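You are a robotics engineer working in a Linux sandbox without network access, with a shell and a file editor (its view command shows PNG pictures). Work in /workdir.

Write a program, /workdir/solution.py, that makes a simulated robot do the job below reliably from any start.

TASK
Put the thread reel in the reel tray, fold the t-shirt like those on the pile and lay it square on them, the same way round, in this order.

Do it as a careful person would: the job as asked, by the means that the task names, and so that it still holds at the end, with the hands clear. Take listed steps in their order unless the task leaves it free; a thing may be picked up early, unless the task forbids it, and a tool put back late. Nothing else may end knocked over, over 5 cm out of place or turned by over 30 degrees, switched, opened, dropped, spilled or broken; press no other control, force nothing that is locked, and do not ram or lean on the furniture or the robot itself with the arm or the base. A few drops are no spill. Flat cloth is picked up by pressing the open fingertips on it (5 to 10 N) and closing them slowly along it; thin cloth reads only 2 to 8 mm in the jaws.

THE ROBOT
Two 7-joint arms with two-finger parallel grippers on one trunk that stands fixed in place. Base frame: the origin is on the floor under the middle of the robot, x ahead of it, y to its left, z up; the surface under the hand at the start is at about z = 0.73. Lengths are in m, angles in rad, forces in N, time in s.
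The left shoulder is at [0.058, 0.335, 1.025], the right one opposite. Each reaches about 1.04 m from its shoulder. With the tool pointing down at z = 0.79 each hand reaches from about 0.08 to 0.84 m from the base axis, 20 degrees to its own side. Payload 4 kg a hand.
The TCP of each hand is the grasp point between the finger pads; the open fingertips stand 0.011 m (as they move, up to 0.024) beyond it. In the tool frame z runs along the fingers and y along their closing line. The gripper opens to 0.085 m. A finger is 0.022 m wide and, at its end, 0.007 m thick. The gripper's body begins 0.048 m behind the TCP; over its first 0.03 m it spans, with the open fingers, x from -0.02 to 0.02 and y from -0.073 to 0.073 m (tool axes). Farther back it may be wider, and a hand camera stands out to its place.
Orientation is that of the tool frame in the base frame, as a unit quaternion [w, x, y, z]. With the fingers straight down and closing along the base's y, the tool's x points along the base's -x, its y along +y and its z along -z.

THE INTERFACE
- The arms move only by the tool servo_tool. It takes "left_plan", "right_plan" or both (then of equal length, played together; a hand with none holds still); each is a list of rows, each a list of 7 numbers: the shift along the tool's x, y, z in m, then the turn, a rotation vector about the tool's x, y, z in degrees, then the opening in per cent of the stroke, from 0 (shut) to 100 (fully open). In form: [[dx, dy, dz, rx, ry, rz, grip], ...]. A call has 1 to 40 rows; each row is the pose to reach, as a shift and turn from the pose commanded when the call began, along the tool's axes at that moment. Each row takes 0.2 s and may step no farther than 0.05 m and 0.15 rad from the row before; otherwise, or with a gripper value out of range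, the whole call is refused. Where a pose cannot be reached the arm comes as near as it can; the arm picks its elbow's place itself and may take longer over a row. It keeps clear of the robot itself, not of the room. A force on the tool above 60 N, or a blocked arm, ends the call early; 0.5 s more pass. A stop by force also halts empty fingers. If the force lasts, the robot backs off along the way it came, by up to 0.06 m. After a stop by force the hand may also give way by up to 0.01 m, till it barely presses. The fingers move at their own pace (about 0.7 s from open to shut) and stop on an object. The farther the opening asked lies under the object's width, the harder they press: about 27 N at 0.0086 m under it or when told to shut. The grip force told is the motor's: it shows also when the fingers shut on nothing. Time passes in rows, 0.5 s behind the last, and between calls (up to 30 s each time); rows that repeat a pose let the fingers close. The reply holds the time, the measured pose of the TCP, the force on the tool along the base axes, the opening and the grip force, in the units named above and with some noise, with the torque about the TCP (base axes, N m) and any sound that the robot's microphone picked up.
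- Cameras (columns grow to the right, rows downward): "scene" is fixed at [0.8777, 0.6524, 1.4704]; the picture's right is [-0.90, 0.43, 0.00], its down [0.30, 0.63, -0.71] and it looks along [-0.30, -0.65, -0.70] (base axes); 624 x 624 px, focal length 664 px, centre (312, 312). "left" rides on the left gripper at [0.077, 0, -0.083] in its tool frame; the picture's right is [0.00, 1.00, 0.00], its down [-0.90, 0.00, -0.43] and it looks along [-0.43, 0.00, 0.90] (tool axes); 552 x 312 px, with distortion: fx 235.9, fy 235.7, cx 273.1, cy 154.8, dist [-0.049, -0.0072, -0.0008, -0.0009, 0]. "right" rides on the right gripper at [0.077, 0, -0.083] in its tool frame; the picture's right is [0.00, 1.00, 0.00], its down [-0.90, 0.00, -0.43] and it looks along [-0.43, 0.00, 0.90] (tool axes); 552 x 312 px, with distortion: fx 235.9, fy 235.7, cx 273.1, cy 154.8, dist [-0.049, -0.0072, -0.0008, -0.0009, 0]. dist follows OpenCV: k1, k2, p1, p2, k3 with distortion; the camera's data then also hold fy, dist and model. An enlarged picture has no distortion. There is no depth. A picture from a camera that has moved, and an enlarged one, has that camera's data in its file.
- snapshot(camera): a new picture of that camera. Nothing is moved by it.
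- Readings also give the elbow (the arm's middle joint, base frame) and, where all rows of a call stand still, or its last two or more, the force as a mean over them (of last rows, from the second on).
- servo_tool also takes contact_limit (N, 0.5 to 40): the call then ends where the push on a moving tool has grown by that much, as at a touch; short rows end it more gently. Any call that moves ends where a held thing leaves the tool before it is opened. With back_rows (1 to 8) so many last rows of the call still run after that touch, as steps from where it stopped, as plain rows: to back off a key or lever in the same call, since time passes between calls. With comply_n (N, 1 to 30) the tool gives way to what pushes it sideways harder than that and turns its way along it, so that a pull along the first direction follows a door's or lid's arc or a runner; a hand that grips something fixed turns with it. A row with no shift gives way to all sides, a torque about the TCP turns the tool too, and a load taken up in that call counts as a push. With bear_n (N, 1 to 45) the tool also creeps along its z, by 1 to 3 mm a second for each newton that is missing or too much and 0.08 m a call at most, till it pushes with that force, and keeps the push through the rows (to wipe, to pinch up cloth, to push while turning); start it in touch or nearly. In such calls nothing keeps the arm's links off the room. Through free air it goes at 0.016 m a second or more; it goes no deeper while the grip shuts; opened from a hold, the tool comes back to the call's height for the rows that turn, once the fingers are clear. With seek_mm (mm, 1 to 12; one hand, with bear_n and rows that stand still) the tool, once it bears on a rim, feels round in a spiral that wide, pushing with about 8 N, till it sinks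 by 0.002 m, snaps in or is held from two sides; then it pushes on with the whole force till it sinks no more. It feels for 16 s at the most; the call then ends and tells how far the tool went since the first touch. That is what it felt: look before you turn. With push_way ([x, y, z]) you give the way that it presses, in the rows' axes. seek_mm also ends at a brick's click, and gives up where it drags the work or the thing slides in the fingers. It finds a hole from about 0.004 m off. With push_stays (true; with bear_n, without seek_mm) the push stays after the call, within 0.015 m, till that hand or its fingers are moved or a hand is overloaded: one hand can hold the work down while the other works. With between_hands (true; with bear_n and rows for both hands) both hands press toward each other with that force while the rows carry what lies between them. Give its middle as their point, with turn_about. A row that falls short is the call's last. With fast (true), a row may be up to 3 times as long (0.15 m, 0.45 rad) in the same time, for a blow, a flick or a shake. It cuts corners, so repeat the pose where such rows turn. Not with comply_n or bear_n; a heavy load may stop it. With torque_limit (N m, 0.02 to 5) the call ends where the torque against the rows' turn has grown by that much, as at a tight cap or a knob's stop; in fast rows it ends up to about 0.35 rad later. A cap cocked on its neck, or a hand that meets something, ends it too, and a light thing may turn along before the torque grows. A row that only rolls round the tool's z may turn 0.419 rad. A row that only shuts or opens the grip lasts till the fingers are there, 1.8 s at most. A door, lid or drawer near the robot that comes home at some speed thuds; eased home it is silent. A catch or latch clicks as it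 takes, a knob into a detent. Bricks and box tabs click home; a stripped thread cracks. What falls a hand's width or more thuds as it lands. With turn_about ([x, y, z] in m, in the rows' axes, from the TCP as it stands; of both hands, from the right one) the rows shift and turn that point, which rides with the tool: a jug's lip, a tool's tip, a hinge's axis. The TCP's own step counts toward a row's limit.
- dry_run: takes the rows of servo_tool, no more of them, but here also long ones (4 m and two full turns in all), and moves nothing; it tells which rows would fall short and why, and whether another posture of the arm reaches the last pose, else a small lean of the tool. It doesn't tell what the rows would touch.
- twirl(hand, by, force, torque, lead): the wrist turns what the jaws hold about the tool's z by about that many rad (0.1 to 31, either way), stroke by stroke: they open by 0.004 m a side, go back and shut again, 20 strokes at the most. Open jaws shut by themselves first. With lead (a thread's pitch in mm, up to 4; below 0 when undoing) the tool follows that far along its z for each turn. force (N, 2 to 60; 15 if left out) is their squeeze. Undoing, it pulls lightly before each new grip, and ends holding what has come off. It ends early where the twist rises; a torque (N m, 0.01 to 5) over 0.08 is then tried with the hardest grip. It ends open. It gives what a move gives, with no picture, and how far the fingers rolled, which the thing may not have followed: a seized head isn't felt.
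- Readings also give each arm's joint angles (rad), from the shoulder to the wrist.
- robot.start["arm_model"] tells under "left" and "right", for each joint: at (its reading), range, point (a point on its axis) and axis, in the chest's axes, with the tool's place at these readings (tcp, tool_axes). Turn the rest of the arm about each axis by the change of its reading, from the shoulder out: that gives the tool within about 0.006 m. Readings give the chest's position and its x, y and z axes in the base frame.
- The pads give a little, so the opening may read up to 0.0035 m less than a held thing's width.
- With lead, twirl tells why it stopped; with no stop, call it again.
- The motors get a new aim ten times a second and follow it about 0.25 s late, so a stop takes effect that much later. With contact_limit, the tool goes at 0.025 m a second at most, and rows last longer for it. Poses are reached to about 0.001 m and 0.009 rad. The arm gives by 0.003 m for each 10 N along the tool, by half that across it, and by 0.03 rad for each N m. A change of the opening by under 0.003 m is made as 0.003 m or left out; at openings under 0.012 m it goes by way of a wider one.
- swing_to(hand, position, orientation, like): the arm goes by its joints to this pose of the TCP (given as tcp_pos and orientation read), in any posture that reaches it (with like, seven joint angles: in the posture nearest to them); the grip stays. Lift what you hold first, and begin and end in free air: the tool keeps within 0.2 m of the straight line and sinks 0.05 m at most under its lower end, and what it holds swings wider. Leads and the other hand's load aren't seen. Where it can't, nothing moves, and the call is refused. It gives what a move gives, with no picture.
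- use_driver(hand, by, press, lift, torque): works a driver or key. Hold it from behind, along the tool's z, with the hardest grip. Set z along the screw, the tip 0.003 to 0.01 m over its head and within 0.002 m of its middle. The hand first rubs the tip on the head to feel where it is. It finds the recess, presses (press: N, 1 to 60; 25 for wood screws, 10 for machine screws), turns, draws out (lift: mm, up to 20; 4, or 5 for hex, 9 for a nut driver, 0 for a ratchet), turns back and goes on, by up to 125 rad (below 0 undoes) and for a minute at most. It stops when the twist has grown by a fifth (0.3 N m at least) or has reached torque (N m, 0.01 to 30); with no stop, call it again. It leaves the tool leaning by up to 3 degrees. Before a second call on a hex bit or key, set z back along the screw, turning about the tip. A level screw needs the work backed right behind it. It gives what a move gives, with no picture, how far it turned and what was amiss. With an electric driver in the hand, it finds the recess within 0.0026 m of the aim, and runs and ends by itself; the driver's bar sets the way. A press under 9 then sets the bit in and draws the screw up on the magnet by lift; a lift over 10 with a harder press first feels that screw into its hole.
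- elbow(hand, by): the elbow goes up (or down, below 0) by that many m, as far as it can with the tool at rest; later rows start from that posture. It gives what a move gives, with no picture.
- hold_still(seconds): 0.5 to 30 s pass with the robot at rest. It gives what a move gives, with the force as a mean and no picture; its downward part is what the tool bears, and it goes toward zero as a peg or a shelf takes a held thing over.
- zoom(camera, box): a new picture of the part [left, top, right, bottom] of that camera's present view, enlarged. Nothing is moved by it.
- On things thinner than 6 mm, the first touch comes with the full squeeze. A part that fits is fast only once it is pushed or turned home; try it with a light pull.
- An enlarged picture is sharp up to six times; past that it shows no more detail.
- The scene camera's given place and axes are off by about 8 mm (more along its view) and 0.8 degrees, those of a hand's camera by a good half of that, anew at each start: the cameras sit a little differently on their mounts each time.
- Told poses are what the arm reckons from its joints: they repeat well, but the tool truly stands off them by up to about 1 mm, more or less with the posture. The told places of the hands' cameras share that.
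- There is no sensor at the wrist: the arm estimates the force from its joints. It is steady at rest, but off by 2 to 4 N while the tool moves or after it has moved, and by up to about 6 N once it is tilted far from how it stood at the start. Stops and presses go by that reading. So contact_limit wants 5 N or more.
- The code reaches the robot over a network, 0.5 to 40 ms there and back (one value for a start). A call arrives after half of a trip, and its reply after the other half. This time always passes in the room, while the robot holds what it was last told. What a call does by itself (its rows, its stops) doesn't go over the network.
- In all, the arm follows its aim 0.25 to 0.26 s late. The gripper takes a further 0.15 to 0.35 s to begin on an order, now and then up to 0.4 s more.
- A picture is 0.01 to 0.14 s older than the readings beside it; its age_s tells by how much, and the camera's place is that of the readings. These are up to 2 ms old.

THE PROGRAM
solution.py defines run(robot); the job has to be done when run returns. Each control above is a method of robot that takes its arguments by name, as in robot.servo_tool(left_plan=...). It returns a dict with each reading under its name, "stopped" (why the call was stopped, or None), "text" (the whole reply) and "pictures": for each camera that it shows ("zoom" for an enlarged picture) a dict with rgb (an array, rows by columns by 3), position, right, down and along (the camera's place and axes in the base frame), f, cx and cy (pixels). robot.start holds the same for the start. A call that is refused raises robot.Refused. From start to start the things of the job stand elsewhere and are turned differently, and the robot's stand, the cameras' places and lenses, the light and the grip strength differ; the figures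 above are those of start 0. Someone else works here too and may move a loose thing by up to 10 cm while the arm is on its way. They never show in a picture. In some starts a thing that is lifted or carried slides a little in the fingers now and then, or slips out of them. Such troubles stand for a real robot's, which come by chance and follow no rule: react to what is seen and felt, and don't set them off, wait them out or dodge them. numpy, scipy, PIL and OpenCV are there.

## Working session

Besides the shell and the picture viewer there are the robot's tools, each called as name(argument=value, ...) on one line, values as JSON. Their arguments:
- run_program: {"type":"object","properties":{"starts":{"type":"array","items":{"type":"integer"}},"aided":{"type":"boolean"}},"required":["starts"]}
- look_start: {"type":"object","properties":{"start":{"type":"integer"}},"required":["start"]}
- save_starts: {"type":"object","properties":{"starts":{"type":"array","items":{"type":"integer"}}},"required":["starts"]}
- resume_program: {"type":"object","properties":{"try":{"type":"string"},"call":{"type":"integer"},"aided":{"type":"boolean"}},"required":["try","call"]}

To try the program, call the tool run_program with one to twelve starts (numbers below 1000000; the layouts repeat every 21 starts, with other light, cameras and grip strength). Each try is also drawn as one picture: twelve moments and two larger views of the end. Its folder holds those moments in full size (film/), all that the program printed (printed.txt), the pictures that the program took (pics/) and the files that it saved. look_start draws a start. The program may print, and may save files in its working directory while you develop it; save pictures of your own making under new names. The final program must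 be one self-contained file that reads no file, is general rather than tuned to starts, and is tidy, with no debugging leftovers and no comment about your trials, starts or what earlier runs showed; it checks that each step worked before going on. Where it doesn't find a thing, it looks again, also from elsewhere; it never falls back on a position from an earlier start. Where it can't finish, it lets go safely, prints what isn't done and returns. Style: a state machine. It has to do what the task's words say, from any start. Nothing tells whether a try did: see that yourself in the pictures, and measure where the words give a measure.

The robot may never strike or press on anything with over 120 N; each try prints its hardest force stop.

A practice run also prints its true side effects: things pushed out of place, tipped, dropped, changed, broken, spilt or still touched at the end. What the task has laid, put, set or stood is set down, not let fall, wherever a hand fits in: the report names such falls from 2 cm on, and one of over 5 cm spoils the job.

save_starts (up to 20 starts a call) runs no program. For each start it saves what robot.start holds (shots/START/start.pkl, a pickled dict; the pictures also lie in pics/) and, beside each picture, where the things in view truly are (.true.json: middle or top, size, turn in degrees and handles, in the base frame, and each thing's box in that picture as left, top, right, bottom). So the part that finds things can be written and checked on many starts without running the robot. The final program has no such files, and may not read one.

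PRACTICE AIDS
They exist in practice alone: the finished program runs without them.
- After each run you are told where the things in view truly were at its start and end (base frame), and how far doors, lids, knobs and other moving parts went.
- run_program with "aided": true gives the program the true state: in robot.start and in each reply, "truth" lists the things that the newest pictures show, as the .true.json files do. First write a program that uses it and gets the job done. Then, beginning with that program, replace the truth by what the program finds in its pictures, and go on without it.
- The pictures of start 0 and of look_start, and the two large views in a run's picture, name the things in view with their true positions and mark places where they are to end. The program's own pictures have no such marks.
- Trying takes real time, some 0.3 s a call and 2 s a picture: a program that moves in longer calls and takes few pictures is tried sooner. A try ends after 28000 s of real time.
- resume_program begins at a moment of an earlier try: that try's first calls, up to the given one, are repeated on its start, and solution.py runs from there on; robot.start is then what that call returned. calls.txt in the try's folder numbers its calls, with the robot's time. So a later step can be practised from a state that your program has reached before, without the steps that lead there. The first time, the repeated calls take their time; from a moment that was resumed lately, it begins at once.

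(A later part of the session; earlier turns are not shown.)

View /workdir/pics/s.jpg

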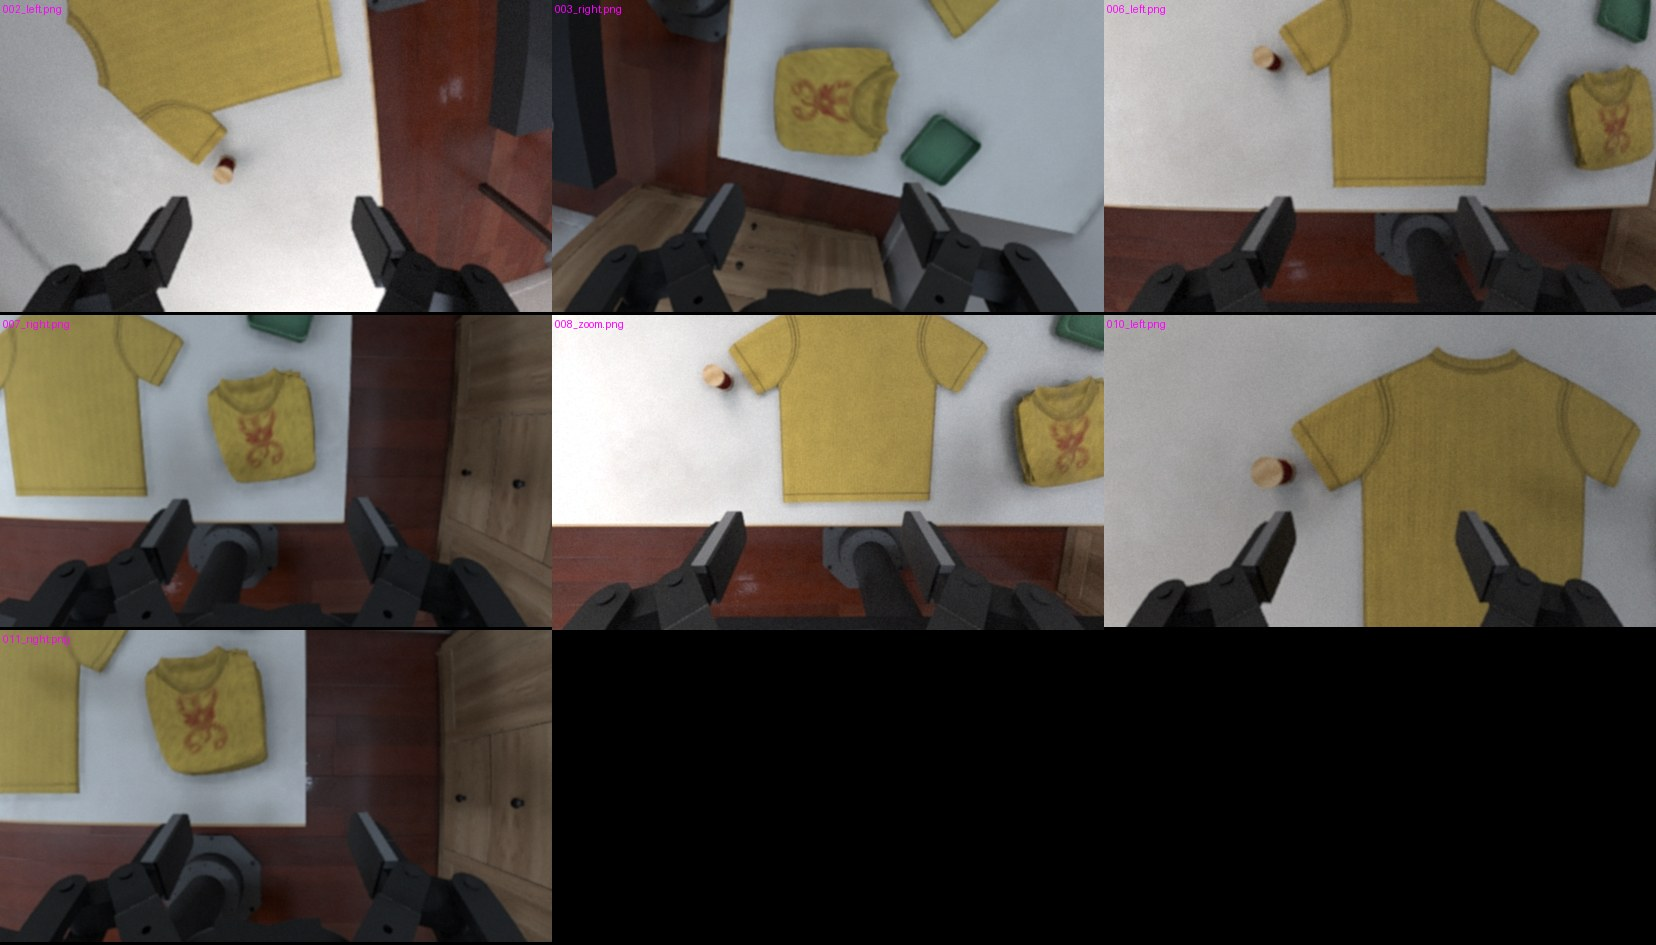

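```bash
cd /workdir; ls; ls dev runs shots; cat dev/p1_motion.py
```

```text
__pycache__
dev
pics
runs
shots
solution.py
start0
dev:
col.py
e1.py
e2.py
e3.py
e4.py
e5.py
lib.py
mk.sh
p1_motion.py
sheet.py
vis.py

runs:
002_start13
003_start13
003_start6
004_start13
005_start13
006_start0
006_start10
006_start11
006_start14
006_start16
006_start18
006_start2
006_start3
006_start7
006_start8

shots:
0
1
10
11
12
13
14
15
16
17
18
19
2
3
4
5
6
7
8
9
"""Put the thread reel in its tray, fold the t-shirt and lay it square on the pile.

The shirt lies face down. Both hands fold its sides in and its hem up to the collar; one hand
then lifts the packet by the fold, turns it round and lays it on the pile, collar on top.
Lengths are in m and angles in degrees, in the base frame.
"""
from collections import Counter
from dataclasses import dataclass, replace

import cv2
import numpy as np
from scipy.optimize import least_squares
from scipy.spatial.transform import Rotation

HANDS = ("left", "right")
SIDE = {"left": 1, "right": -1}
OTHER = {"left": "right", "right": "left"}
SHOULDER = {hand: np.array([0.058, 0.335 * SIDE[hand], 1.025]) for hand in HANDS}
FINGERS_DOWN = np.diag([-1.0, 1.0, -1.0])
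UP = np.array([0.0, 0.0, 1.0])
TABLE = 0.73
STROKE = 0.085
TCP_TO_TIP = 0.024
WRIST_TO_TIP = 0.334
WRIST_RANGE = (0.27, 0.705)       # distances from the shoulder that keep the elbow off its stops
CAMERA_FROM_TIP = np.array([0.077, 0.0, -0.083 - TCP_TO_TIP])
CAMERA_TILT = 25.4


class Mishap(Exception):
    """A step did not go as planned."""


# ---------------------------------------------------------------- geometry

def direction(angle):
    """The level unit vector at this angle from the base's x."""
    return np.array([np.cos(np.radians(angle)), np.sin(np.radians(angle)), 0.0])


def bearing(vector):
    return np.degrees(np.arctan2(vector[1], vector[0]))


def wrapped(angle):
    return (angle + 180.0) % 360.0 - 180.0


def point(xy, z):
    return np.array([xy[0], xy[1], z])


@dataclass(frozen=True)
class Frame:
    """Axes on the table: u runs along the heading, v to the left of it."""
    x: float
    y: float
    heading: float

    def at(self, u, v, height=0.0):
        origin = np.array([self.x, self.y, TABLE + height])
        return origin + u * direction(self.heading) + v * direction(self.heading + 90)

    def local(self, points):
        axes = np.array([direction(self.heading)[:2], direction(self.heading + 90)[:2]])
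        return (np.asarray(points)[..., :2] - [self.x, self.y]) @ axes.T

    def moved(self, u, v=0.0):
        return Frame(*self.at(u, v)[:2], self.heading)


@dataclass(frozen=True, eq=False)
class Pose:
    """A hand: the point between its shut fingertips, and its opening.

    The fingers point down, are turned by yaw and then lean by the level vector `lean`.
    """
    tip: np.ndarray
    yaw: float
    lean: np.ndarray
    opening: float

    def rotation(self):
        leaning = Rotation.from_rotvec(np.cross(self.lean, UP), degrees=True)
        return (leaning * Rotation.from_euler("z", self.yaw, degrees=True)).as_matrix() @ FINGERS_DOWN

    def shifted(self, shift):
        return replace(self, tip=self.tip + shift)

    def blended(self, other, share):
        return Pose(self.tip + (other.tip - self.tip) * share,
                    self.yaw + (other.yaw - self.yaw) * share,
                    self.lean + (other.lean - self.lean) * share,
                    self.opening + (other.opening - self.opening) * share)

    def within_reach(self, hand):
        """The same pose, leaning as much more or less as the arm's length asks for."""
        outward = direction(bearing(self.tip - SHOULDER[hand]))
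        pose = self
        for _ in range(120):
            span = np.linalg.norm(pose.tip - pose.rotation()[:, 2] * WRIST_TO_TIP - SHOULDER[hand])
            excess = span - np.clip(span, *WRIST_RANGE)
            if abs(excess) < 3e-4 or np.linalg.norm(pose.lean) > 60:
                break
            pose = replace(pose, lean=pose.lean + outward * np.clip(excess * 150, -5, 5))
        return pose


def looking_down(hand, camera, opening=STROKE, heading=0.0, tilt=0.0):
    """The pose that has the hand's camera at `camera`, looking down (back, by tilt), fingers behind."""
    pose = Pose(camera, heading + 180 * SIDE[hand], direction(heading) * (CAMERA_TILT - tilt), opening)
    return pose.shifted(-pose.rotation() @ CAMERA_FROM_TIP)


# ---------------------------------------------------------------- motion

class Arms:
    """Turns poses in the base frame into the rows of servo_tool, and checks that they were reached."""

    def __init__(self, robot):
        self.robot = robot
        self.reading = robot.start
        self.aim = {}                       # the pose last commanded, as (position, rotation)
        self.pose = {}
        self.unsure = set()                 # hands whose aim was last read while they were loaded
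        for hand in HANDS:
            self._adopt_reading(hand, self.opening(hand))

    def opening(self, hand):
        return self.reading[hand + "_opening"]

    def push(self, hand):
        return self.reading[hand + "_contact_force"][2]

    def measured(self, hand):
        w, x, y, z = self.reading[hand + "_orientation"]
        return np.array(self.reading[hand + "_tcp_pos"]), Rotation.from_quat([x, y, z, w]).as_matrix()

    def _adopt_reading(self, hand, opening):
        position, rotation = self.aim[hand] = self.measured(hand)
        fingers = rotation[:, 2]
        lean = direction(bearing(fingers)) * np.degrees(np.arccos(np.clip(-fingers[2], -1, 1)))
        upright = Rotation.from_rotvec(-np.cross(lean, UP), degrees=True).as_matrix() @ rotation
        mid_range = 135 * SIDE[hand]
        yaw = mid_range + wrapped(bearing(-upright[:, 0]) - mid_range)
        self.pose[hand] = Pose(position + fingers * TCP_TO_TIP, yaw, lean, opening)

    def move(self, ways, step=0.04, turn=7.0, rest=0, **options):
        """Takes each hand through its list of poses, in rows of at most `step` and `turn`."""
        rows = {hand: [] for hand in ways}
        now = {hand: self.pose[hand] for hand in ways}
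        for index in range(max(map(len, ways.values()))):
            goal = {hand: way[min(index, len(way) - 1)] for hand, way in ways.items()}
            count = max(self._rows_needed(hand, now[hand], goal[hand], step, turn) for hand in ways)
            for hand in ways:
                rows[hand] += [now[hand].blended(goal[hand], (i + 1) / count) for i in range(count)]
            now = goal
        self.play({hand: poses + poses[-1:] * rest for hand, poses in rows.items()}, **options)

    @staticmethod
    def _rows_needed(hand, start, goal, step, turn):
        samples = [start.blended(goal, share).within_reach(hand) for share in np.linspace(0, 1, 5)]
        rate = max(np.hypot(b.yaw - a.yaw, np.linalg.norm(b.lean - a.lean))
                   for a, b in zip(samples, samples[1:])) * 4
        return max(1, int(np.ceil(max(np.linalg.norm(goal.tip - start.tip) / step, rate / turn))))

    def play(self, rows, **options):
        """Plays one row for each pose. A touch ends it early only where contact_limit is given."""
        for first in range(0, max(map(len, rows.values())), 40):
            part = {hand: poses[first:first + 40] for hand, poses in rows.items()}
            plans = {hand + "_plan": self._plan(hand, poses) for hand, poses in part.items()}
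            try:
                self.reading = self.robot.servo_tool(**plans, **options)
            except self.robot.Refused as refusal:
                for hand in part:
                    self._adopt_reading(hand, self.pose[hand].opening)
                raise Mishap(f"a move was refused: {refusal}") from None
            stopped = self.reading["stopped"]
            loaded = bool(stopped) or "bear_n" in options
            misses = [self._settle(hand, poses[-1], loaded) for hand, poses in part.items()]
            if stopped and "contact_limit" in options:
                return
            if stopped:
                raise Mishap(f"a move was stopped: {stopped}")
            if not loaded and max(misses) > 0.012:
                raise Mishap("a hand did not get to its place")

    def _plan(self, hand, poses):
        origin, axes = self.aim[hand]
        plan = []
        for pose in poses:
            rotation = pose.within_reach(hand).rotation()
            position = pose.tip - rotation[:, 2] * TCP_TO_TIP
            turn = Rotation.from_matrix(axes.T @ rotation).as_rotvec(degrees=True)
            grip = np.clip(pose.opening / STROKE * 100, 0, 100)
            plan.append([float(value) for value in (*axes.T @ (position - origin), *turn, grip)])
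            self.aim[hand] = position, rotation
        return plan

    def _settle(self, hand, goal, loaded):
        """Books where the hand has ended and returns how far that is from its aim."""
        miss = np.linalg.norm(self.measured(hand)[0] - self.aim[hand][0])
        self.pose[hand] = goal
        if loaded or miss > 0.004 or hand in self.unsure:
            self._adopt_reading(hand, goal.opening)
            self.unsure.discard(hand)
        if loaded:
            self.unsure.add(hand)
        return miss

    def set_opening(self, hands, opening, rest=1):
        self.move({hand: [replace(self.pose[hand], opening=opening)] for hand in hands}, rest=rest)

    def rise(self, hands, height):
        """Straight up till the fingertips are at least this high."""
        low = {hand: [self.pose[hand].shifted(UP * (height - self.pose[hand].tip[2]))]
               for hand in hands if self.pose[hand].tip[2] < height - 0.005}
        if low:
            self.move(low)
```

```bash
cd /workdir/dev; cat lib.py; echo ------; cat e2.py; echo ------; cat e3.py; echo ------; cat e4.py; echo -----; cat e5.py; echo ----; cat vis.py; cat sheet.py; cat mk.sh
```

```text
import time, pickle
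import numpy as np, cv2
from scipy.spatial.transform import Rotation as Rot
HANDS=('left','right')
DOWN=np.diag([-1.,1,-1])
Z=np.array([0,0,1.])
def rotz(a): return Rot.from_rotvec([0,0,np.radians(a)]).as_matrix()
def tool(yaw=0,lean=0,toward=0):
    """fingers down, turned by yaw, tips leaning by `lean` degrees toward azimuth `toward`"""
    t=np.radians(toward); ax=np.array([np.sin(t),-np.cos(t),0])
    return Rot.from_rotvec(ax*np.radians(lean)).as_matrix()@rotz(yaw)@DOWN
def tipl(w):
    return np.interp(w,[0,0.02,0.04,0.06,0.085],[0.024,0.0237,0.022,0.0185,0.011])
class Bot:
    def __init__(s,robot):
        s.r=robot; s.last=robot.start; s.cmd={}; s.grip={}; s.t0=time.time(); s.n=0; s.dirty={h:False for h in HANDS}; s.verbose=True
        for h in HANDS:
            s.sync(h); w=s.last[h+'_opening']; s.grip[h]=0 if s.last[h+'_gripper_force']>10 else min(100,w/0.085*100)
    def pose(s,h):
        q=s.last[h+'_orientation']
        return np.array(s.last[h+'_tcp_pos'],float),Rot.from_quat([q[1],q[2],q[3],q[0]]).as_matrix()
    def sync(s,h): s.cmd[h]=s.pose(h)
    def rows(s,h,track):
        p0,R0=s.cmd[h]
        return [[*map(float,R0.T@(p-p0)),*map(float,np.degrees(Rot.from_matrix(R0.T@R).as_rotvec())),float(g)] for p,R,g in track]
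    def play(s,tracks,tag='',**kw):
        n=max(len(t) for t in tracks.values())
        tracks={h:t+[t[-1]]*(n-len(t)) for h,t in tracks.items()}
        for i in range(0,n,40):
            part={h:t[i:i+40] for h,t in tracks.items()}
            s.last=s.r.servo_tool(**{h+'_plan':s.rows(h,t) for h,t in part.items()},**kw); s.n+=1
            for h,t in part.items():
                s.cmd[h]=t[-1][:2]; s.grip[h]=t[-1][2]
            L=s.last
            print(f"[{s.n}] {tag} t={L['clock']}",L['stopped'] or '',*[l for l in L['text'].split('\n') if not l.startswith(('left_','right_','clock','chest','left joints','right joints'))],*[f"| {h[0]} z{L[h+'_tcp_pos'][2]} e{np.linalg.norm(s.pose(h)[0]-s.cmd[h][0])*1000:.0f}/{np.degrees(Rot.from_matrix(s.pose(h)[1].T@s.cmd[h][1]).magnitude()):.0f} Fz{L[h+'_contact_force'][2]} o{L[h+'_opening']*1000:.1f} g{L[h+'_gripper_force']:.0f} q7 {L[h+'_joint angles'][6]:.1f}" for h in part])
            for h in part:
                if L['stopped'] or 'bear_n' in kw: s.sync(h); s.dirty[h]=True
                elif (s.dirty[h] or np.linalg.norm(s.pose(h)[0]-s.cmd[h][0])>0.004) and L[h+'_contact_force'][2]<3: s.sync(h); s.dirty[h]=False
            if L['stopped']: break
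        return s.last
    def path(s,ways,step=0.04,turn=0.13,tag='',rest=0,**kw):
        """ways: hand -> list of (p,R,grip) with None for 'as before'; equal lengths"""
        cur={h:(*s.cmd[h],s.grip[h]) for h in ways}; tr={h:[] for h in ways}
        for k in range(max(len(w) for w in ways.values())):
            nxt={}
            for h,w in ways.items():
                e=w[min(k,len(w)-1)]
                nxt[h]=tuple(c if v is None else v for c,v in zip(cur[h],e))
            rv={h:Rot.from_matrix(nxt[h][1]@cur[h][1].T).as_rotvec() for h in ways}
            n=max(1,max(int(np.ceil(max(np.linalg.norm(nxt[h][0]-cur[h][0])/step,np.linalg.norm(rv[h])/turn))) for h in ways))
            for h in ways:
                for j in range(1,n+1):
                    u=j/n
                    tr[h].append((cur[h][0]+(nxt[h][0]-cur[h][0])*u,Rot.from_rotvec(rv[h]*u).as_matrix()@cur[h][1],cur[h][2]+(nxt[h][2]-cur[h][2])*u))
            cur=nxt
        for h in tr: tr[h]+= [tr[h][-1]]*rest
        return s.play(tr,tag,**kw)
    def go(s,step=0.04,turn=0.13,tag='',rest=0,opts={},**goals):
        return s.path({h:[g] for h,g in goals.items()},step,turn,tag,rest,**opts)
    def zoom(s,c,half=0.25,cam='scene'):
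        pic=s.scene
        d=np.array(c)-pic['position']; z=d@pic['along']
        u=pic['cx']+pic['f']*(d@pic['right'])/z; v=pic['cy']+pic['f']*(d@pic['down'])/z; r=min(311,half*pic['f']/z)
        u=np.clip(u,r,624-r); v=np.clip(v,r,624-r)
        s.n+=1
        return s.r.zoom(camera=cam,box=[int(u-r),int(v-r),int(u+r),int(v+r)])
def shirt_truth(L):
    for t in L.get('truth',[]):
        if t['name']=='yellow t-shirt': return t

SH={'left':np.array([0.058,0.335,1.025]),'right':np.array([0.058,-0.335,1.025])}
def pct(w): return float(np.clip(w/0.085*100,0,100))
def az(v): return np.degrees(np.arctan2(v[1],v[0]))
def unit(v): return v/np.linalg.norm(v)
def reachable(h,tip,R,lim=0.705):
    a=az(tip-SH[h])
    for l in np.arange(0,70,0.5):
        R2=tool(0,l,a)@DOWN.T@R
        if np.linalg.norm(tip-R2[:,2]*0.3335-SH[h])<=lim: break
    return R2
def at(h,tip,R,w=0.0,reach=True):
    if reach: R=reachable(h,tip,R)
    return (tip-R[:,2]*tipl(w),R,pct(w))
def pinch(b,specs,force=6,tag='pinch',ztop=0.73,zoomfn=None):
    """specs: hand -> dict(pin=inner fingertip's place, n=inward direction, w=opening, R=orientation)"""
    def pose(h,w,z):
        s=specs[h]; R=s['R']; y=R[:,1]*np.sign(R[:,1]@s['n'])
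        tip=s['pin']-y*w/2; tip=tip+Z*(z-tip[2]+abs(y[2])*(w/2+0.007)+abs(R[2,0])*0.011)
        return (tip-R[:,2]*tipl(w),R,pct(w))
    b.path({h:[pose(h,specs[h]['w'],ztop+0.04),pose(h,specs[h]['w'],ztop+0.008)] for h in specs},tag=tag+' near',step=0.03)
    b.play({h:[(*b.cmd[h],b.grip[h])]*5 for h in specs},tag+' bear',bear_n=force,**({'push_way':list(map(float,specs[list(specs)[0]]['R'].T@-Z))} if len(specs)==1 else {}))
    if zoomfn: zoomfn()
    tr={}
    for h,s in specs.items():
        p0,R=b.cmd[h]; q0=pose(h,s['w'],ztop)[0]
        ws=list(np.linspace(s['w'],0,9)[1:])
        tr[h]=[(p0+pose(h,max(w,s.get('t',0.004)),ztop)[0]-q0,R,pct(w)) for w in ws]
        tr[h]+=[tr[h][-1]]*2
    b.play(tr,tag+' close',bear_n=force,**({'push_way':list(map(float,specs[list(specs)[0]]['R'].T@-Z))} if len(specs)==1 else {}))
def tipof(b,h):
    p,R=b.pose(h); return p+R[:,2]*0.024
def unwind(b,h,yaw):
    pass
def report(L):
    t=shirt_truth(L)
    if t: print('   T own',t['own_corners'],'neck',t['neck'],'corners',[c[:2] for c in t['corners']],'top',t['top_z'],{k:v for k,v in t.items() if k not in('own_corners','neck','corners','top_z','name','centre','lies_open')})
class Kin:
    def __init__(s,m,chest):
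        s.at=np.array(m['at']); s.pt=np.array(m['point'])+chest; s.ax=np.array([unit(np.array(a)) for a in m['axis']])
        s.tcp=np.array(m['tcp'])+chest; s.R=np.array(m['tool_axes']).T; s.lim=np.array(m['range'])
    def fk(s,q):
        R=np.eye(3); t=np.zeros(3); P=[]; A=[]
        Rs=Rot.from_rotvec(s.ax*(q-s.at)[:,None]).as_matrix()
        for i in range(7):
            P.append(R@s.pt[i]+t); A.append(R@s.ax[i])
            t=t+R@(s.pt[i]-Rs[i]@s.pt[i]); R=R@Rs[i]
        return R@s.tcp+t,R@s.R,np.array(P),np.array(A)
    def ik(s,p,R,q0,q3=-0.7):
        q=np.array(q0,float)
        for it in range(60):
            pp,RR,P,A=s.fk(q)
            e=np.r_[p-pp,Rot.from_matrix(R@RR.T).as_rotvec()*0.3,(q3-q[2])*0.1]
            J=np.vstack([np.cross(A,pp-P).T,A.T*0.3,np.eye(7)[2]*0.1])
            dq=np.linalg.solve(J.T@J+1e-4*np.eye(7),J.T@e); q+=dq*min(1,0.4/np.abs(dq).max())
            if np.abs(dq).max()<1e-4: break
        q[6]=(q[6]+np.pi)%(2*np.pi)-np.pi
        return q,np.linalg.norm(e[:6])
Q0=np.array([-0.1,0.7,-0.7,1.4,0.5,1.2,0.0])
def kin(b,h):
    if not hasattr(b,'k'):
        m=b.r.start.get('arm_model') or ARM
        b.k={x:Kin(m[x],np.array([0,0,1.0248])) for x in HANDS}
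    return b.k[h]
def swing(b,h,p,R,g=None,q3=-0.7):
    q,e=kin(b,h).ik(p,R,Q0,q3); x,y,z,w=Rot.from_matrix(R).as_quat()
    b.last=L=b.r.swing_to(hand=h,position=list(map(float,p)),orientation=[float(w),float(x),float(y),float(z)],like=list(map(float,np.clip(q,-3.05,3.05)))); b.n+=1
    b.sync(h); print(f"[{b.n}] swing {h} t={L['clock']} stop={L['stopped']} like {np.round(q,2)} e {e:.4f} got {L[h+'_joint angles']} err {np.round((b.cmd[h][0]-p)*1000,1)}")
ARM={'left': {'at': [-0.78819, 0.68399, -1.29661, 1.46782, 0.65764, 1.48039, 2.63772], 'range': [[-3.05433, 3.05433], [-2.19911, 2.19911], [-3.05433, 3.05433], [0.03491, 2.53073], [-3.05433, 3.05433], [-2.04204, 2.04204], [-3.05433, 3.05433]], 'point': [[0.06, 0.33, -0.1284], [0.0562, 0.3338, 0.0], [0.1454, 0.4326, 0.163], [0.237, 0.5222, 0.33], [0.4167, 0.4174, 0.315], [0.5089, 0.3662, 0.3054], [0.5088, 0.3662, 0.1379]], 'axis': [[0.0, 0.0, -1.0], [-0.709, 0.7052, 0.0], [0.4456, 0.4481, 0.775], [0.3341, 0.7199, -0.6083], [0.872, -0.4811, -0.0906], [0.4831, 0.8755, 0.0004], [-0.0001, 0.0005, -1.0]], 'slides': [False, False, False, False, False, False, False], 'tcp': [0.5088, 0.3663, -0.0041], 'tool_axes': [[-1.0, 0.0004, 0.0001], [0.0004, 1.0, 0.0005], [-0.0001, 0.0005, -1.0]]}, 'right': {'at': [0.14678, 0.40998, -0.57386, 1.44199, 0.22305, 1.3549, 2.41117], 'range': [[-3.05433, 3.05433], [-2.19911, 2.19911], [-3.05433, 3.05433], [0.03491, 2.53073], [-3.05433, 3.05433], [-2.04204, 2.04204], [-3.05433, 3.05433]], 'point': [[0.06, -0.33, -0.1284], [0.0608, -0.3353, 0.0], [0.1447, -0.3294, 0.193], [0.2237, -0.3123, 0.3873], [0.3714, -0.1716, 0.344], [0.4484, -0.1024, 0.3213], [0.4482, -0.1022, 0.1539]], 'axis': [[0.0, 0.0, 1.0], [-0.1463, 0.9892, 0.0], [-0.3943, -0.0583, -0.9172], [-0.6154, 0.758, 0.2163], [-0.7276, -0.6518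, 0.2141], [-0.6672, 0.7449, 0.0002], [0.0, -0.0002, 1.0]], 'slides': [False, False, False, False, False, False, False], 'tcp': [0.4482, -0.1022, 0.0118], 'tool_axes': [[-1.0, 0.0, 0.0], [0.0, 1.0, 0.0002], [0.0, 0.0002, -1.0]]}}
SCENE13={'position': [0.9996, 0.4229, 1.5238], 'right': [-0.5909, 0.8068, 0.0], 'down': [0.6197, 0.4539, -0.6402], 'along': [-0.5165, -0.3783, -0.7682], 'f': 686.9, 'cx': 312.0, 'cy': 312.0, 'age_s': 0.064}
------
def frame(L):
    t=shirt_truth(L); o=np.array(t['own_corners'])
    O=(o[0]+o[1])/2; O[2]=0.73; V=o[1]-o[0]; V[2]=0; V/=np.linalg.norm(V); U=np.cross(V,Z)
    return O,U,V
def side(b,O,U,V,sg,brush,endlean):
    P=lambda u,v,z=0: O+U*u+V*v*sg+Z*z
    far,near=('left','right') if sg>0 else ('right','left')
    yaw=az(U); n=-V*sg; w=0.032
    pts={near:(0.016,0.1345-0.017),far:(0.257,0.215-0.022)}
    R0=tool(yaw,3,az(n))
    b.go(**{h:at(h,P(*pts[h],0.08),R0,w) for h in pts},tag='over')
    pinch(b,{h:dict(pin=P(*pts[h]),n=n,w=w,R=R0) for h in pts})
    report(b.zoom(P(0.15,0.1),0.2))
    f=0.080
    def arc(h,ths):
        u,m=pts[h]; r=m-f-0.002
        out=[]
        for th in ths:
            lean=endlean*np.clip((th-60)/120,0,1); t=np.radians(th)
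            out.append(at(h,P(u,f+0.002+r*np.cos(t),max(0.004+r*np.sin(t)*0.85,0.014)),tool(yaw,lean if h==near else lean*0.5,az(-n))))
        return out
    b.path({h:arc(h,[15,45,70,90,110,135,160,180]) for h in pts},step=0.02,tag='fold')
    report(b.zoom(P(0.15,0.05),0.2))
    b.go(**{h:(None,None,pct(0.016)) for h in pts},tag='open')
    b.path({h:[(b.cmd[h][0]+n*brush,None,None),(b.cmd[h][0]+n*brush+Z*0.05,None,None)] for h in pts},tag='brush',step=0.012)
def look(b,c):
    b.go(left=at('left',np.array([c[0]-0.02,c[1]+0.0,0.97]),tool(0,20,180),0.085),right=at('right',np.array([0.4,-0.3,0.95]),tool(0),0.04),tag='look')
    b.n+=1; b.r.snapshot(camera='left')
    r=b.zoom(c,0.22); report(r); return r
def run(robot):
    b=Bot(robot); b.scene=robot.start['pictures']['scene']
    O,U,V=frame(robot.start); report(robot.start)
    A=O[1]>0.13
    side(b,O,U,V,-1,0.03 if A else 0.0,30 if A else 0)
    r=look(b,O+U*0.17)
    t=shirt_truth(r); O=O+V*((np.array(t['neck'])-O)@V)
    side(b,O,U,V,1,0.03,50 if A else 0)
    r=look(b,O+U*0.17)
------
def look(b,c,h='left',z=0.97):
    o='right' if h=='left' else 'left'
    b.go(**{x:(b.cmd[x][0]+Z*max(0,0.9-b.cmd[x][0][2]),None,None) for x in HANDS},tag='up')
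    swing(b,o,np.array([0.4,-0.33 if o=='right' else 0.36,0.97]),tool(0 if o=='left' else -20))
    swing(b,h,*at(h,np.array([c[0]-0.02,c[1],z]),tool(0,20,180),0.085)[:2])
    b.go(**{h:(None,None,100)})
    b.n+=1; b.r.snapshot(camera=h)
    r=b.zoom(c,0.2); report(r); return r
def run(robot):
    b=Bot(robot); b.scene={k:np.array(v) for k,v in SCENE13.items()}
    O=np.array([0.333,0.115,0.73]); U=np.array([1.,0,0]); V=np.array([0,1.,0])
    P=lambda u,v,z=0: O+U*u+V*v+Z*z
    sg={'left':1,'right':-1}; w=0.036
    def Rof(h,pitch):
        return tool(0,pitch,0)@DOWN.T@tool(240*sg[h],9,-90*sg[h])
    vv=0.053; d=0.02
    for h in HANDS: swing(b,h,P(0.0,0.16*sg[h],0.17),Rof(h,0),q3=-0.45)
    b.go(**{h:at(h,P(0,vv*sg[h],0.07),Rof(h,4),w) for h in HANDS},tag='over')
    pinch(b,{h:dict(pin=P(d,vv*sg[h]),n=U,w=w,R=Rof(h,4)) for h in HANDS},ztop=0.736)
    report(b.zoom(P(0.1,0),0.15))
    D=0.07
    b.path({h:[at(h,P(d,vv*sg[h],0.015),Rof(h,0)),at(h,P(d-D,vv*sg[h],0.02),Rof(h,0))] for h in HANDS},step=0.015,tag='drag')
    report(b.zoom(P(0.1,0),0.2))
    end=0.343-d; F=(end+d)/2-D; r=(end-d)/2
    def arc(h,ths):
        return [at(h,P(F-r*np.cos(np.radians(t)),vv*sg[h],max(0.02,r*0.85*np.sin(np.radians(t)))),Rof(h,-20*np.clip((t-60)/120,0,1))) for t in ths]
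    b.path({h:arc(h,[25,50,70,90,110]) for h in HANDS},step=0.02,tag='fold')
    report(b.zoom(P(0.1,0),0.2))
    b.path({h:arc(h,[130,150,165,180]) for h in HANDS},step=0.02,tag='fold')
    report(b.zoom(P(0.15,0),0.2))
    b.go(**{h:(None,None,pct(0.018)) for h in HANDS},tag='open')
    b.path({h:[(b.cmd[h][0]+U*0.025+Z*0.004,None,None),(b.cmd[h][0]+U*0.025+Z*0.08,None,None)] for h in HANDS},tag='brush',step=0.012)
    b.go(**{h:(b.cmd[h][0]+Z*0.08+V*0.12*sg[h]-U*0.06,None,None) for h in HANDS},tag='away')
    look(b,P(0.2,0),'left',0.9)
------
def park(b,h):
    b.go(**{h:(np.array([0.45,0.42 if h=='left' else -0.42,0.98]),None,None)},tag='park')
def run(robot):
    b=Bot(robot); b.scene={k:np.array(v) for k,v in SCENE13.items()}
    U=np.array([1.,0,0]); V=np.array([0,1.,0]); h='right'
    E=np.array([0.456,0.1145,0.73]); w=0.055; lean=32; d=0.036
    b.path({'left':[(np.array([0.5,0.42,0.98]),tool(0),None)]*2,'right':[(np.array([0.42,-0.2,0.95]),tool(-60),pct(w)),at(h,E+Z*0.12,tool(-90,lean,0),w)]},tag='over')
    pinch(b,{h:dict(pin=E+U*d,n=U,w=w,R=tool(-90,lean,0),t=0.008)},force=5,zoomfn=lambda:(b.zoom(E,0.12),robot.snapshot(camera='right')))
    report(b.zoom(E,0.12)); robot.snapshot(camera='right')
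    G=E+U*d; L=0.135
    b.path({h:[at(h,G+U*L*(1-np.cos(t))*0.6+Z*(0.006+(L+0.03)*np.sin(t)),tool(-90,lean*(1-t/(np.pi/2)),0)) for t in np.radians([10,30,50,70,90])]+[at(h,G+U*L*0.6+Z*0.24,tool(-90))]},step=0.02,tag='lift')
    report(b.zoom(G+U*0.07+Z*0.15,0.17))
    C=np.array([0.448,-0.153,0.77]); far=C+U*0.089; nearp=C-U*0.089
    b.path({h:[at(h,(G+U*L*0.6)*(1-u)+far*u+Z*(0.24-0.04*u),tool(-90-180*u)) for u in np.linspace(0,1,7)[1:]]},step=0.02,turn=0.12,tag='turn',rest=3)
    report(b.zoom(far+Z*0.08,0.17))
    b.path({h:[at(h,far-U*(0.178-d)*np.sin(t)+Z*(0.02+(L-0.02)*np.cos(t)),tool(-270,60*t/(np.pi/2),0)) for t in np.radians([0,15,30,45])]},step=0.015,tag='lay')
    report(b.zoom(C+Z*0.04,0.17))
    b.path({h:[at(h,far-U*(0.178-d)*np.sin(t)+Z*(0.02+(L-0.02)*np.cos(t)),tool(-270,60*t/(np.pi/2),0)) for t in np.radians([60,75,90])]},step=0.015,tag='lay')
    report(b.zoom(C+Z*0.02,0.17))
    b.go(**{h:(b.cmd[h][0]+Z*0.008,None,pct(0.03))},tag='open',rest=3)
    p,R=b.cmd[h]
    b.path({h:[(p-U*0.05+Z*0.004,None,None),(p-U*0.06+Z*0.15,None,None)]},step=0.015,tag='out')
    report(b.zoom(C+Z*0.02,0.15))
    b.go(**{h:at(h,C+Z*0.18+V*0.02,tool(-270,15,-90),0.085)},tag='look')
    robot.snapshot(camera='right')
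-----
def run(robot):
    arms=Arms(robot)
    def snap():
        for h in HANDS: robot.snapshot(camera=h)
    cam={'left':np.array([0.56,0.22,1.13]),'right':np.array([0.56,-0.2,1.13])}
    arms.move({h:[Pose(np.array([0.55,0.06+0.24*SIDE[h],0.98]),75*SIDE[h],np.zeros(3),STROKE)] for h in HANDS}); snap()
    arms.move({h:[looking_down(h,cam[h],tilt=8)] for h in HANDS}); snap()
    robot.zoom(camera='left',box=[138,0,414,312])
    print(arms.reading['text'])
    arms.move({'left':[looking_down('left',np.array([0.66,0.28,1.0]))],'right':[looking_down('right',np.array([0.47,-0.28,1.08]))]}); snap()
----
import numpy as np, cv2, pickle, json
from PIL import Image
def project(pic, P):
    d=np.asarray(P,float)-pic['position']
    z=d@pic['along']; z=np.where(z>1e-3,z,np.nan)
    x=d@pic['right']/z; y=d@pic['down']/z
    if pic.get('dist') is not None:
        k1,k2,p1,p2,k3=pic['dist']; r2=x*x+y*y
        r2=np.where(r2<3.0,r2,np.nan)
        g=1+r2*(k1+r2*(k2+r2*k3))
        x,y=x*g+2*p1*x*y+p2*(r2+2*x*x), y*g+p1*(r2+2*y*y)+2*p2*x*y
    return np.stack([pic['cx']+pic['f']*x, pic['cy']+pic.get('fy',pic['f'])*y],-1)
def ortho(pic,z,x0=0.25,x1=0.9,y0=-0.5,y1=0.5,res=0.001):
    xs=np.arange(x1,x0,-res); ys=np.arange(y1,y0,-res)
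    X,Y=np.meshgrid(xs,ys,indexing='ij')
    uv=np.nan_to_num(project(pic,np.stack([X,Y,np.full_like(X,z)],-1)),nan=-99).astype(np.float32)-0.5
    return cv2.remap(pic['rgb'],uv[...,0],uv[...,1],cv2.INTER_CUBIC)
def load(path):
    p=json.load(open(path.replace('.png','.json')))
    for k in ['position','right','down','along']: p[k]=np.array(p[k])
    p['rgb']=np.array(Image.open(path).convert('RGB'))
    return p
def grid(im,x1=0.9,y1=0.5,res=0.001,step=0.05):
    im=np.ascontiguousarray(im); h,w=im.shape[:2]; ov=im.copy()
    for x in np.arange(np.floor(x1/step+1e-6)*step,x1-h*res,-step):
        r=int(round((x1-x)/res)); cv2.line(ov,(0,r),(w,r),(0,0,255),1); cv2.putText(im,f'{x:.2f}',(2,r-2),0,0.35,(255,0,0),1)
    for y in np.arange(np.floor(y1/step+1e-6)*step,y1-w*res,-step):
        c=int(round((y1-y)/res)); cv2.line(ov,(c,0),(c,h),(0,0,255),1); cv2.putText(im,f'{y:.2f}',(c+2,h-3),0,0.35,(255,0,0),1)
    return cv2.addWeighted(im,0.8,ov,0.2,0)
import sys,glob,os
from PIL import Image, ImageDraw
run=sys.argv[1]; pat=sys.argv[2] if len(sys.argv)>2 else 'zoom'; size=int(sys.argv[3]) if len(sys.argv)>3 else 480; cols=int(sys.argv[4]) if len(sys.argv)>4 else 3
d=glob.glob(f'/workdir/runs/{run}*')[0]
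fs=sorted(f for p in pat.split(',') for f in glob.glob(f'{d}/pics/*{p}*.png')+glob.glob(f'{d}/*{p}*.png')+glob.glob(f'{d}/*{p}*.jpg') if not os.path.basename(f).startswith('000'))
if len(sys.argv)>5: fs=eval('fs['+sys.argv[5]+']')
ims=[Image.open(f).convert('RGB') for f in fs]
ims=[im.resize((size,int(size*im.height/im.width)),Image.LANCZOS) for im in ims]
H=max(im.height for im in ims)
W=Image.new('RGB',(size*cols,H*((len(ims)+cols-1)//cols)))
for j,(f,im) in enumerate(zip(fs,ims)):
    ImageDraw.Draw(im).text((3,3),os.path.basename(f),fill=(255,0,255))
    W.paste(im,((j%cols)*size,(j//cols)*H))
W.save('/workdir/pics/s.jpg',quality=88); print(W.size,len(fs))
#!/bin/bash
cd /workdir/dev; cat "$@" > /workdir/solution.py; python3 -m py_compile /workdir/solution.py; date
```

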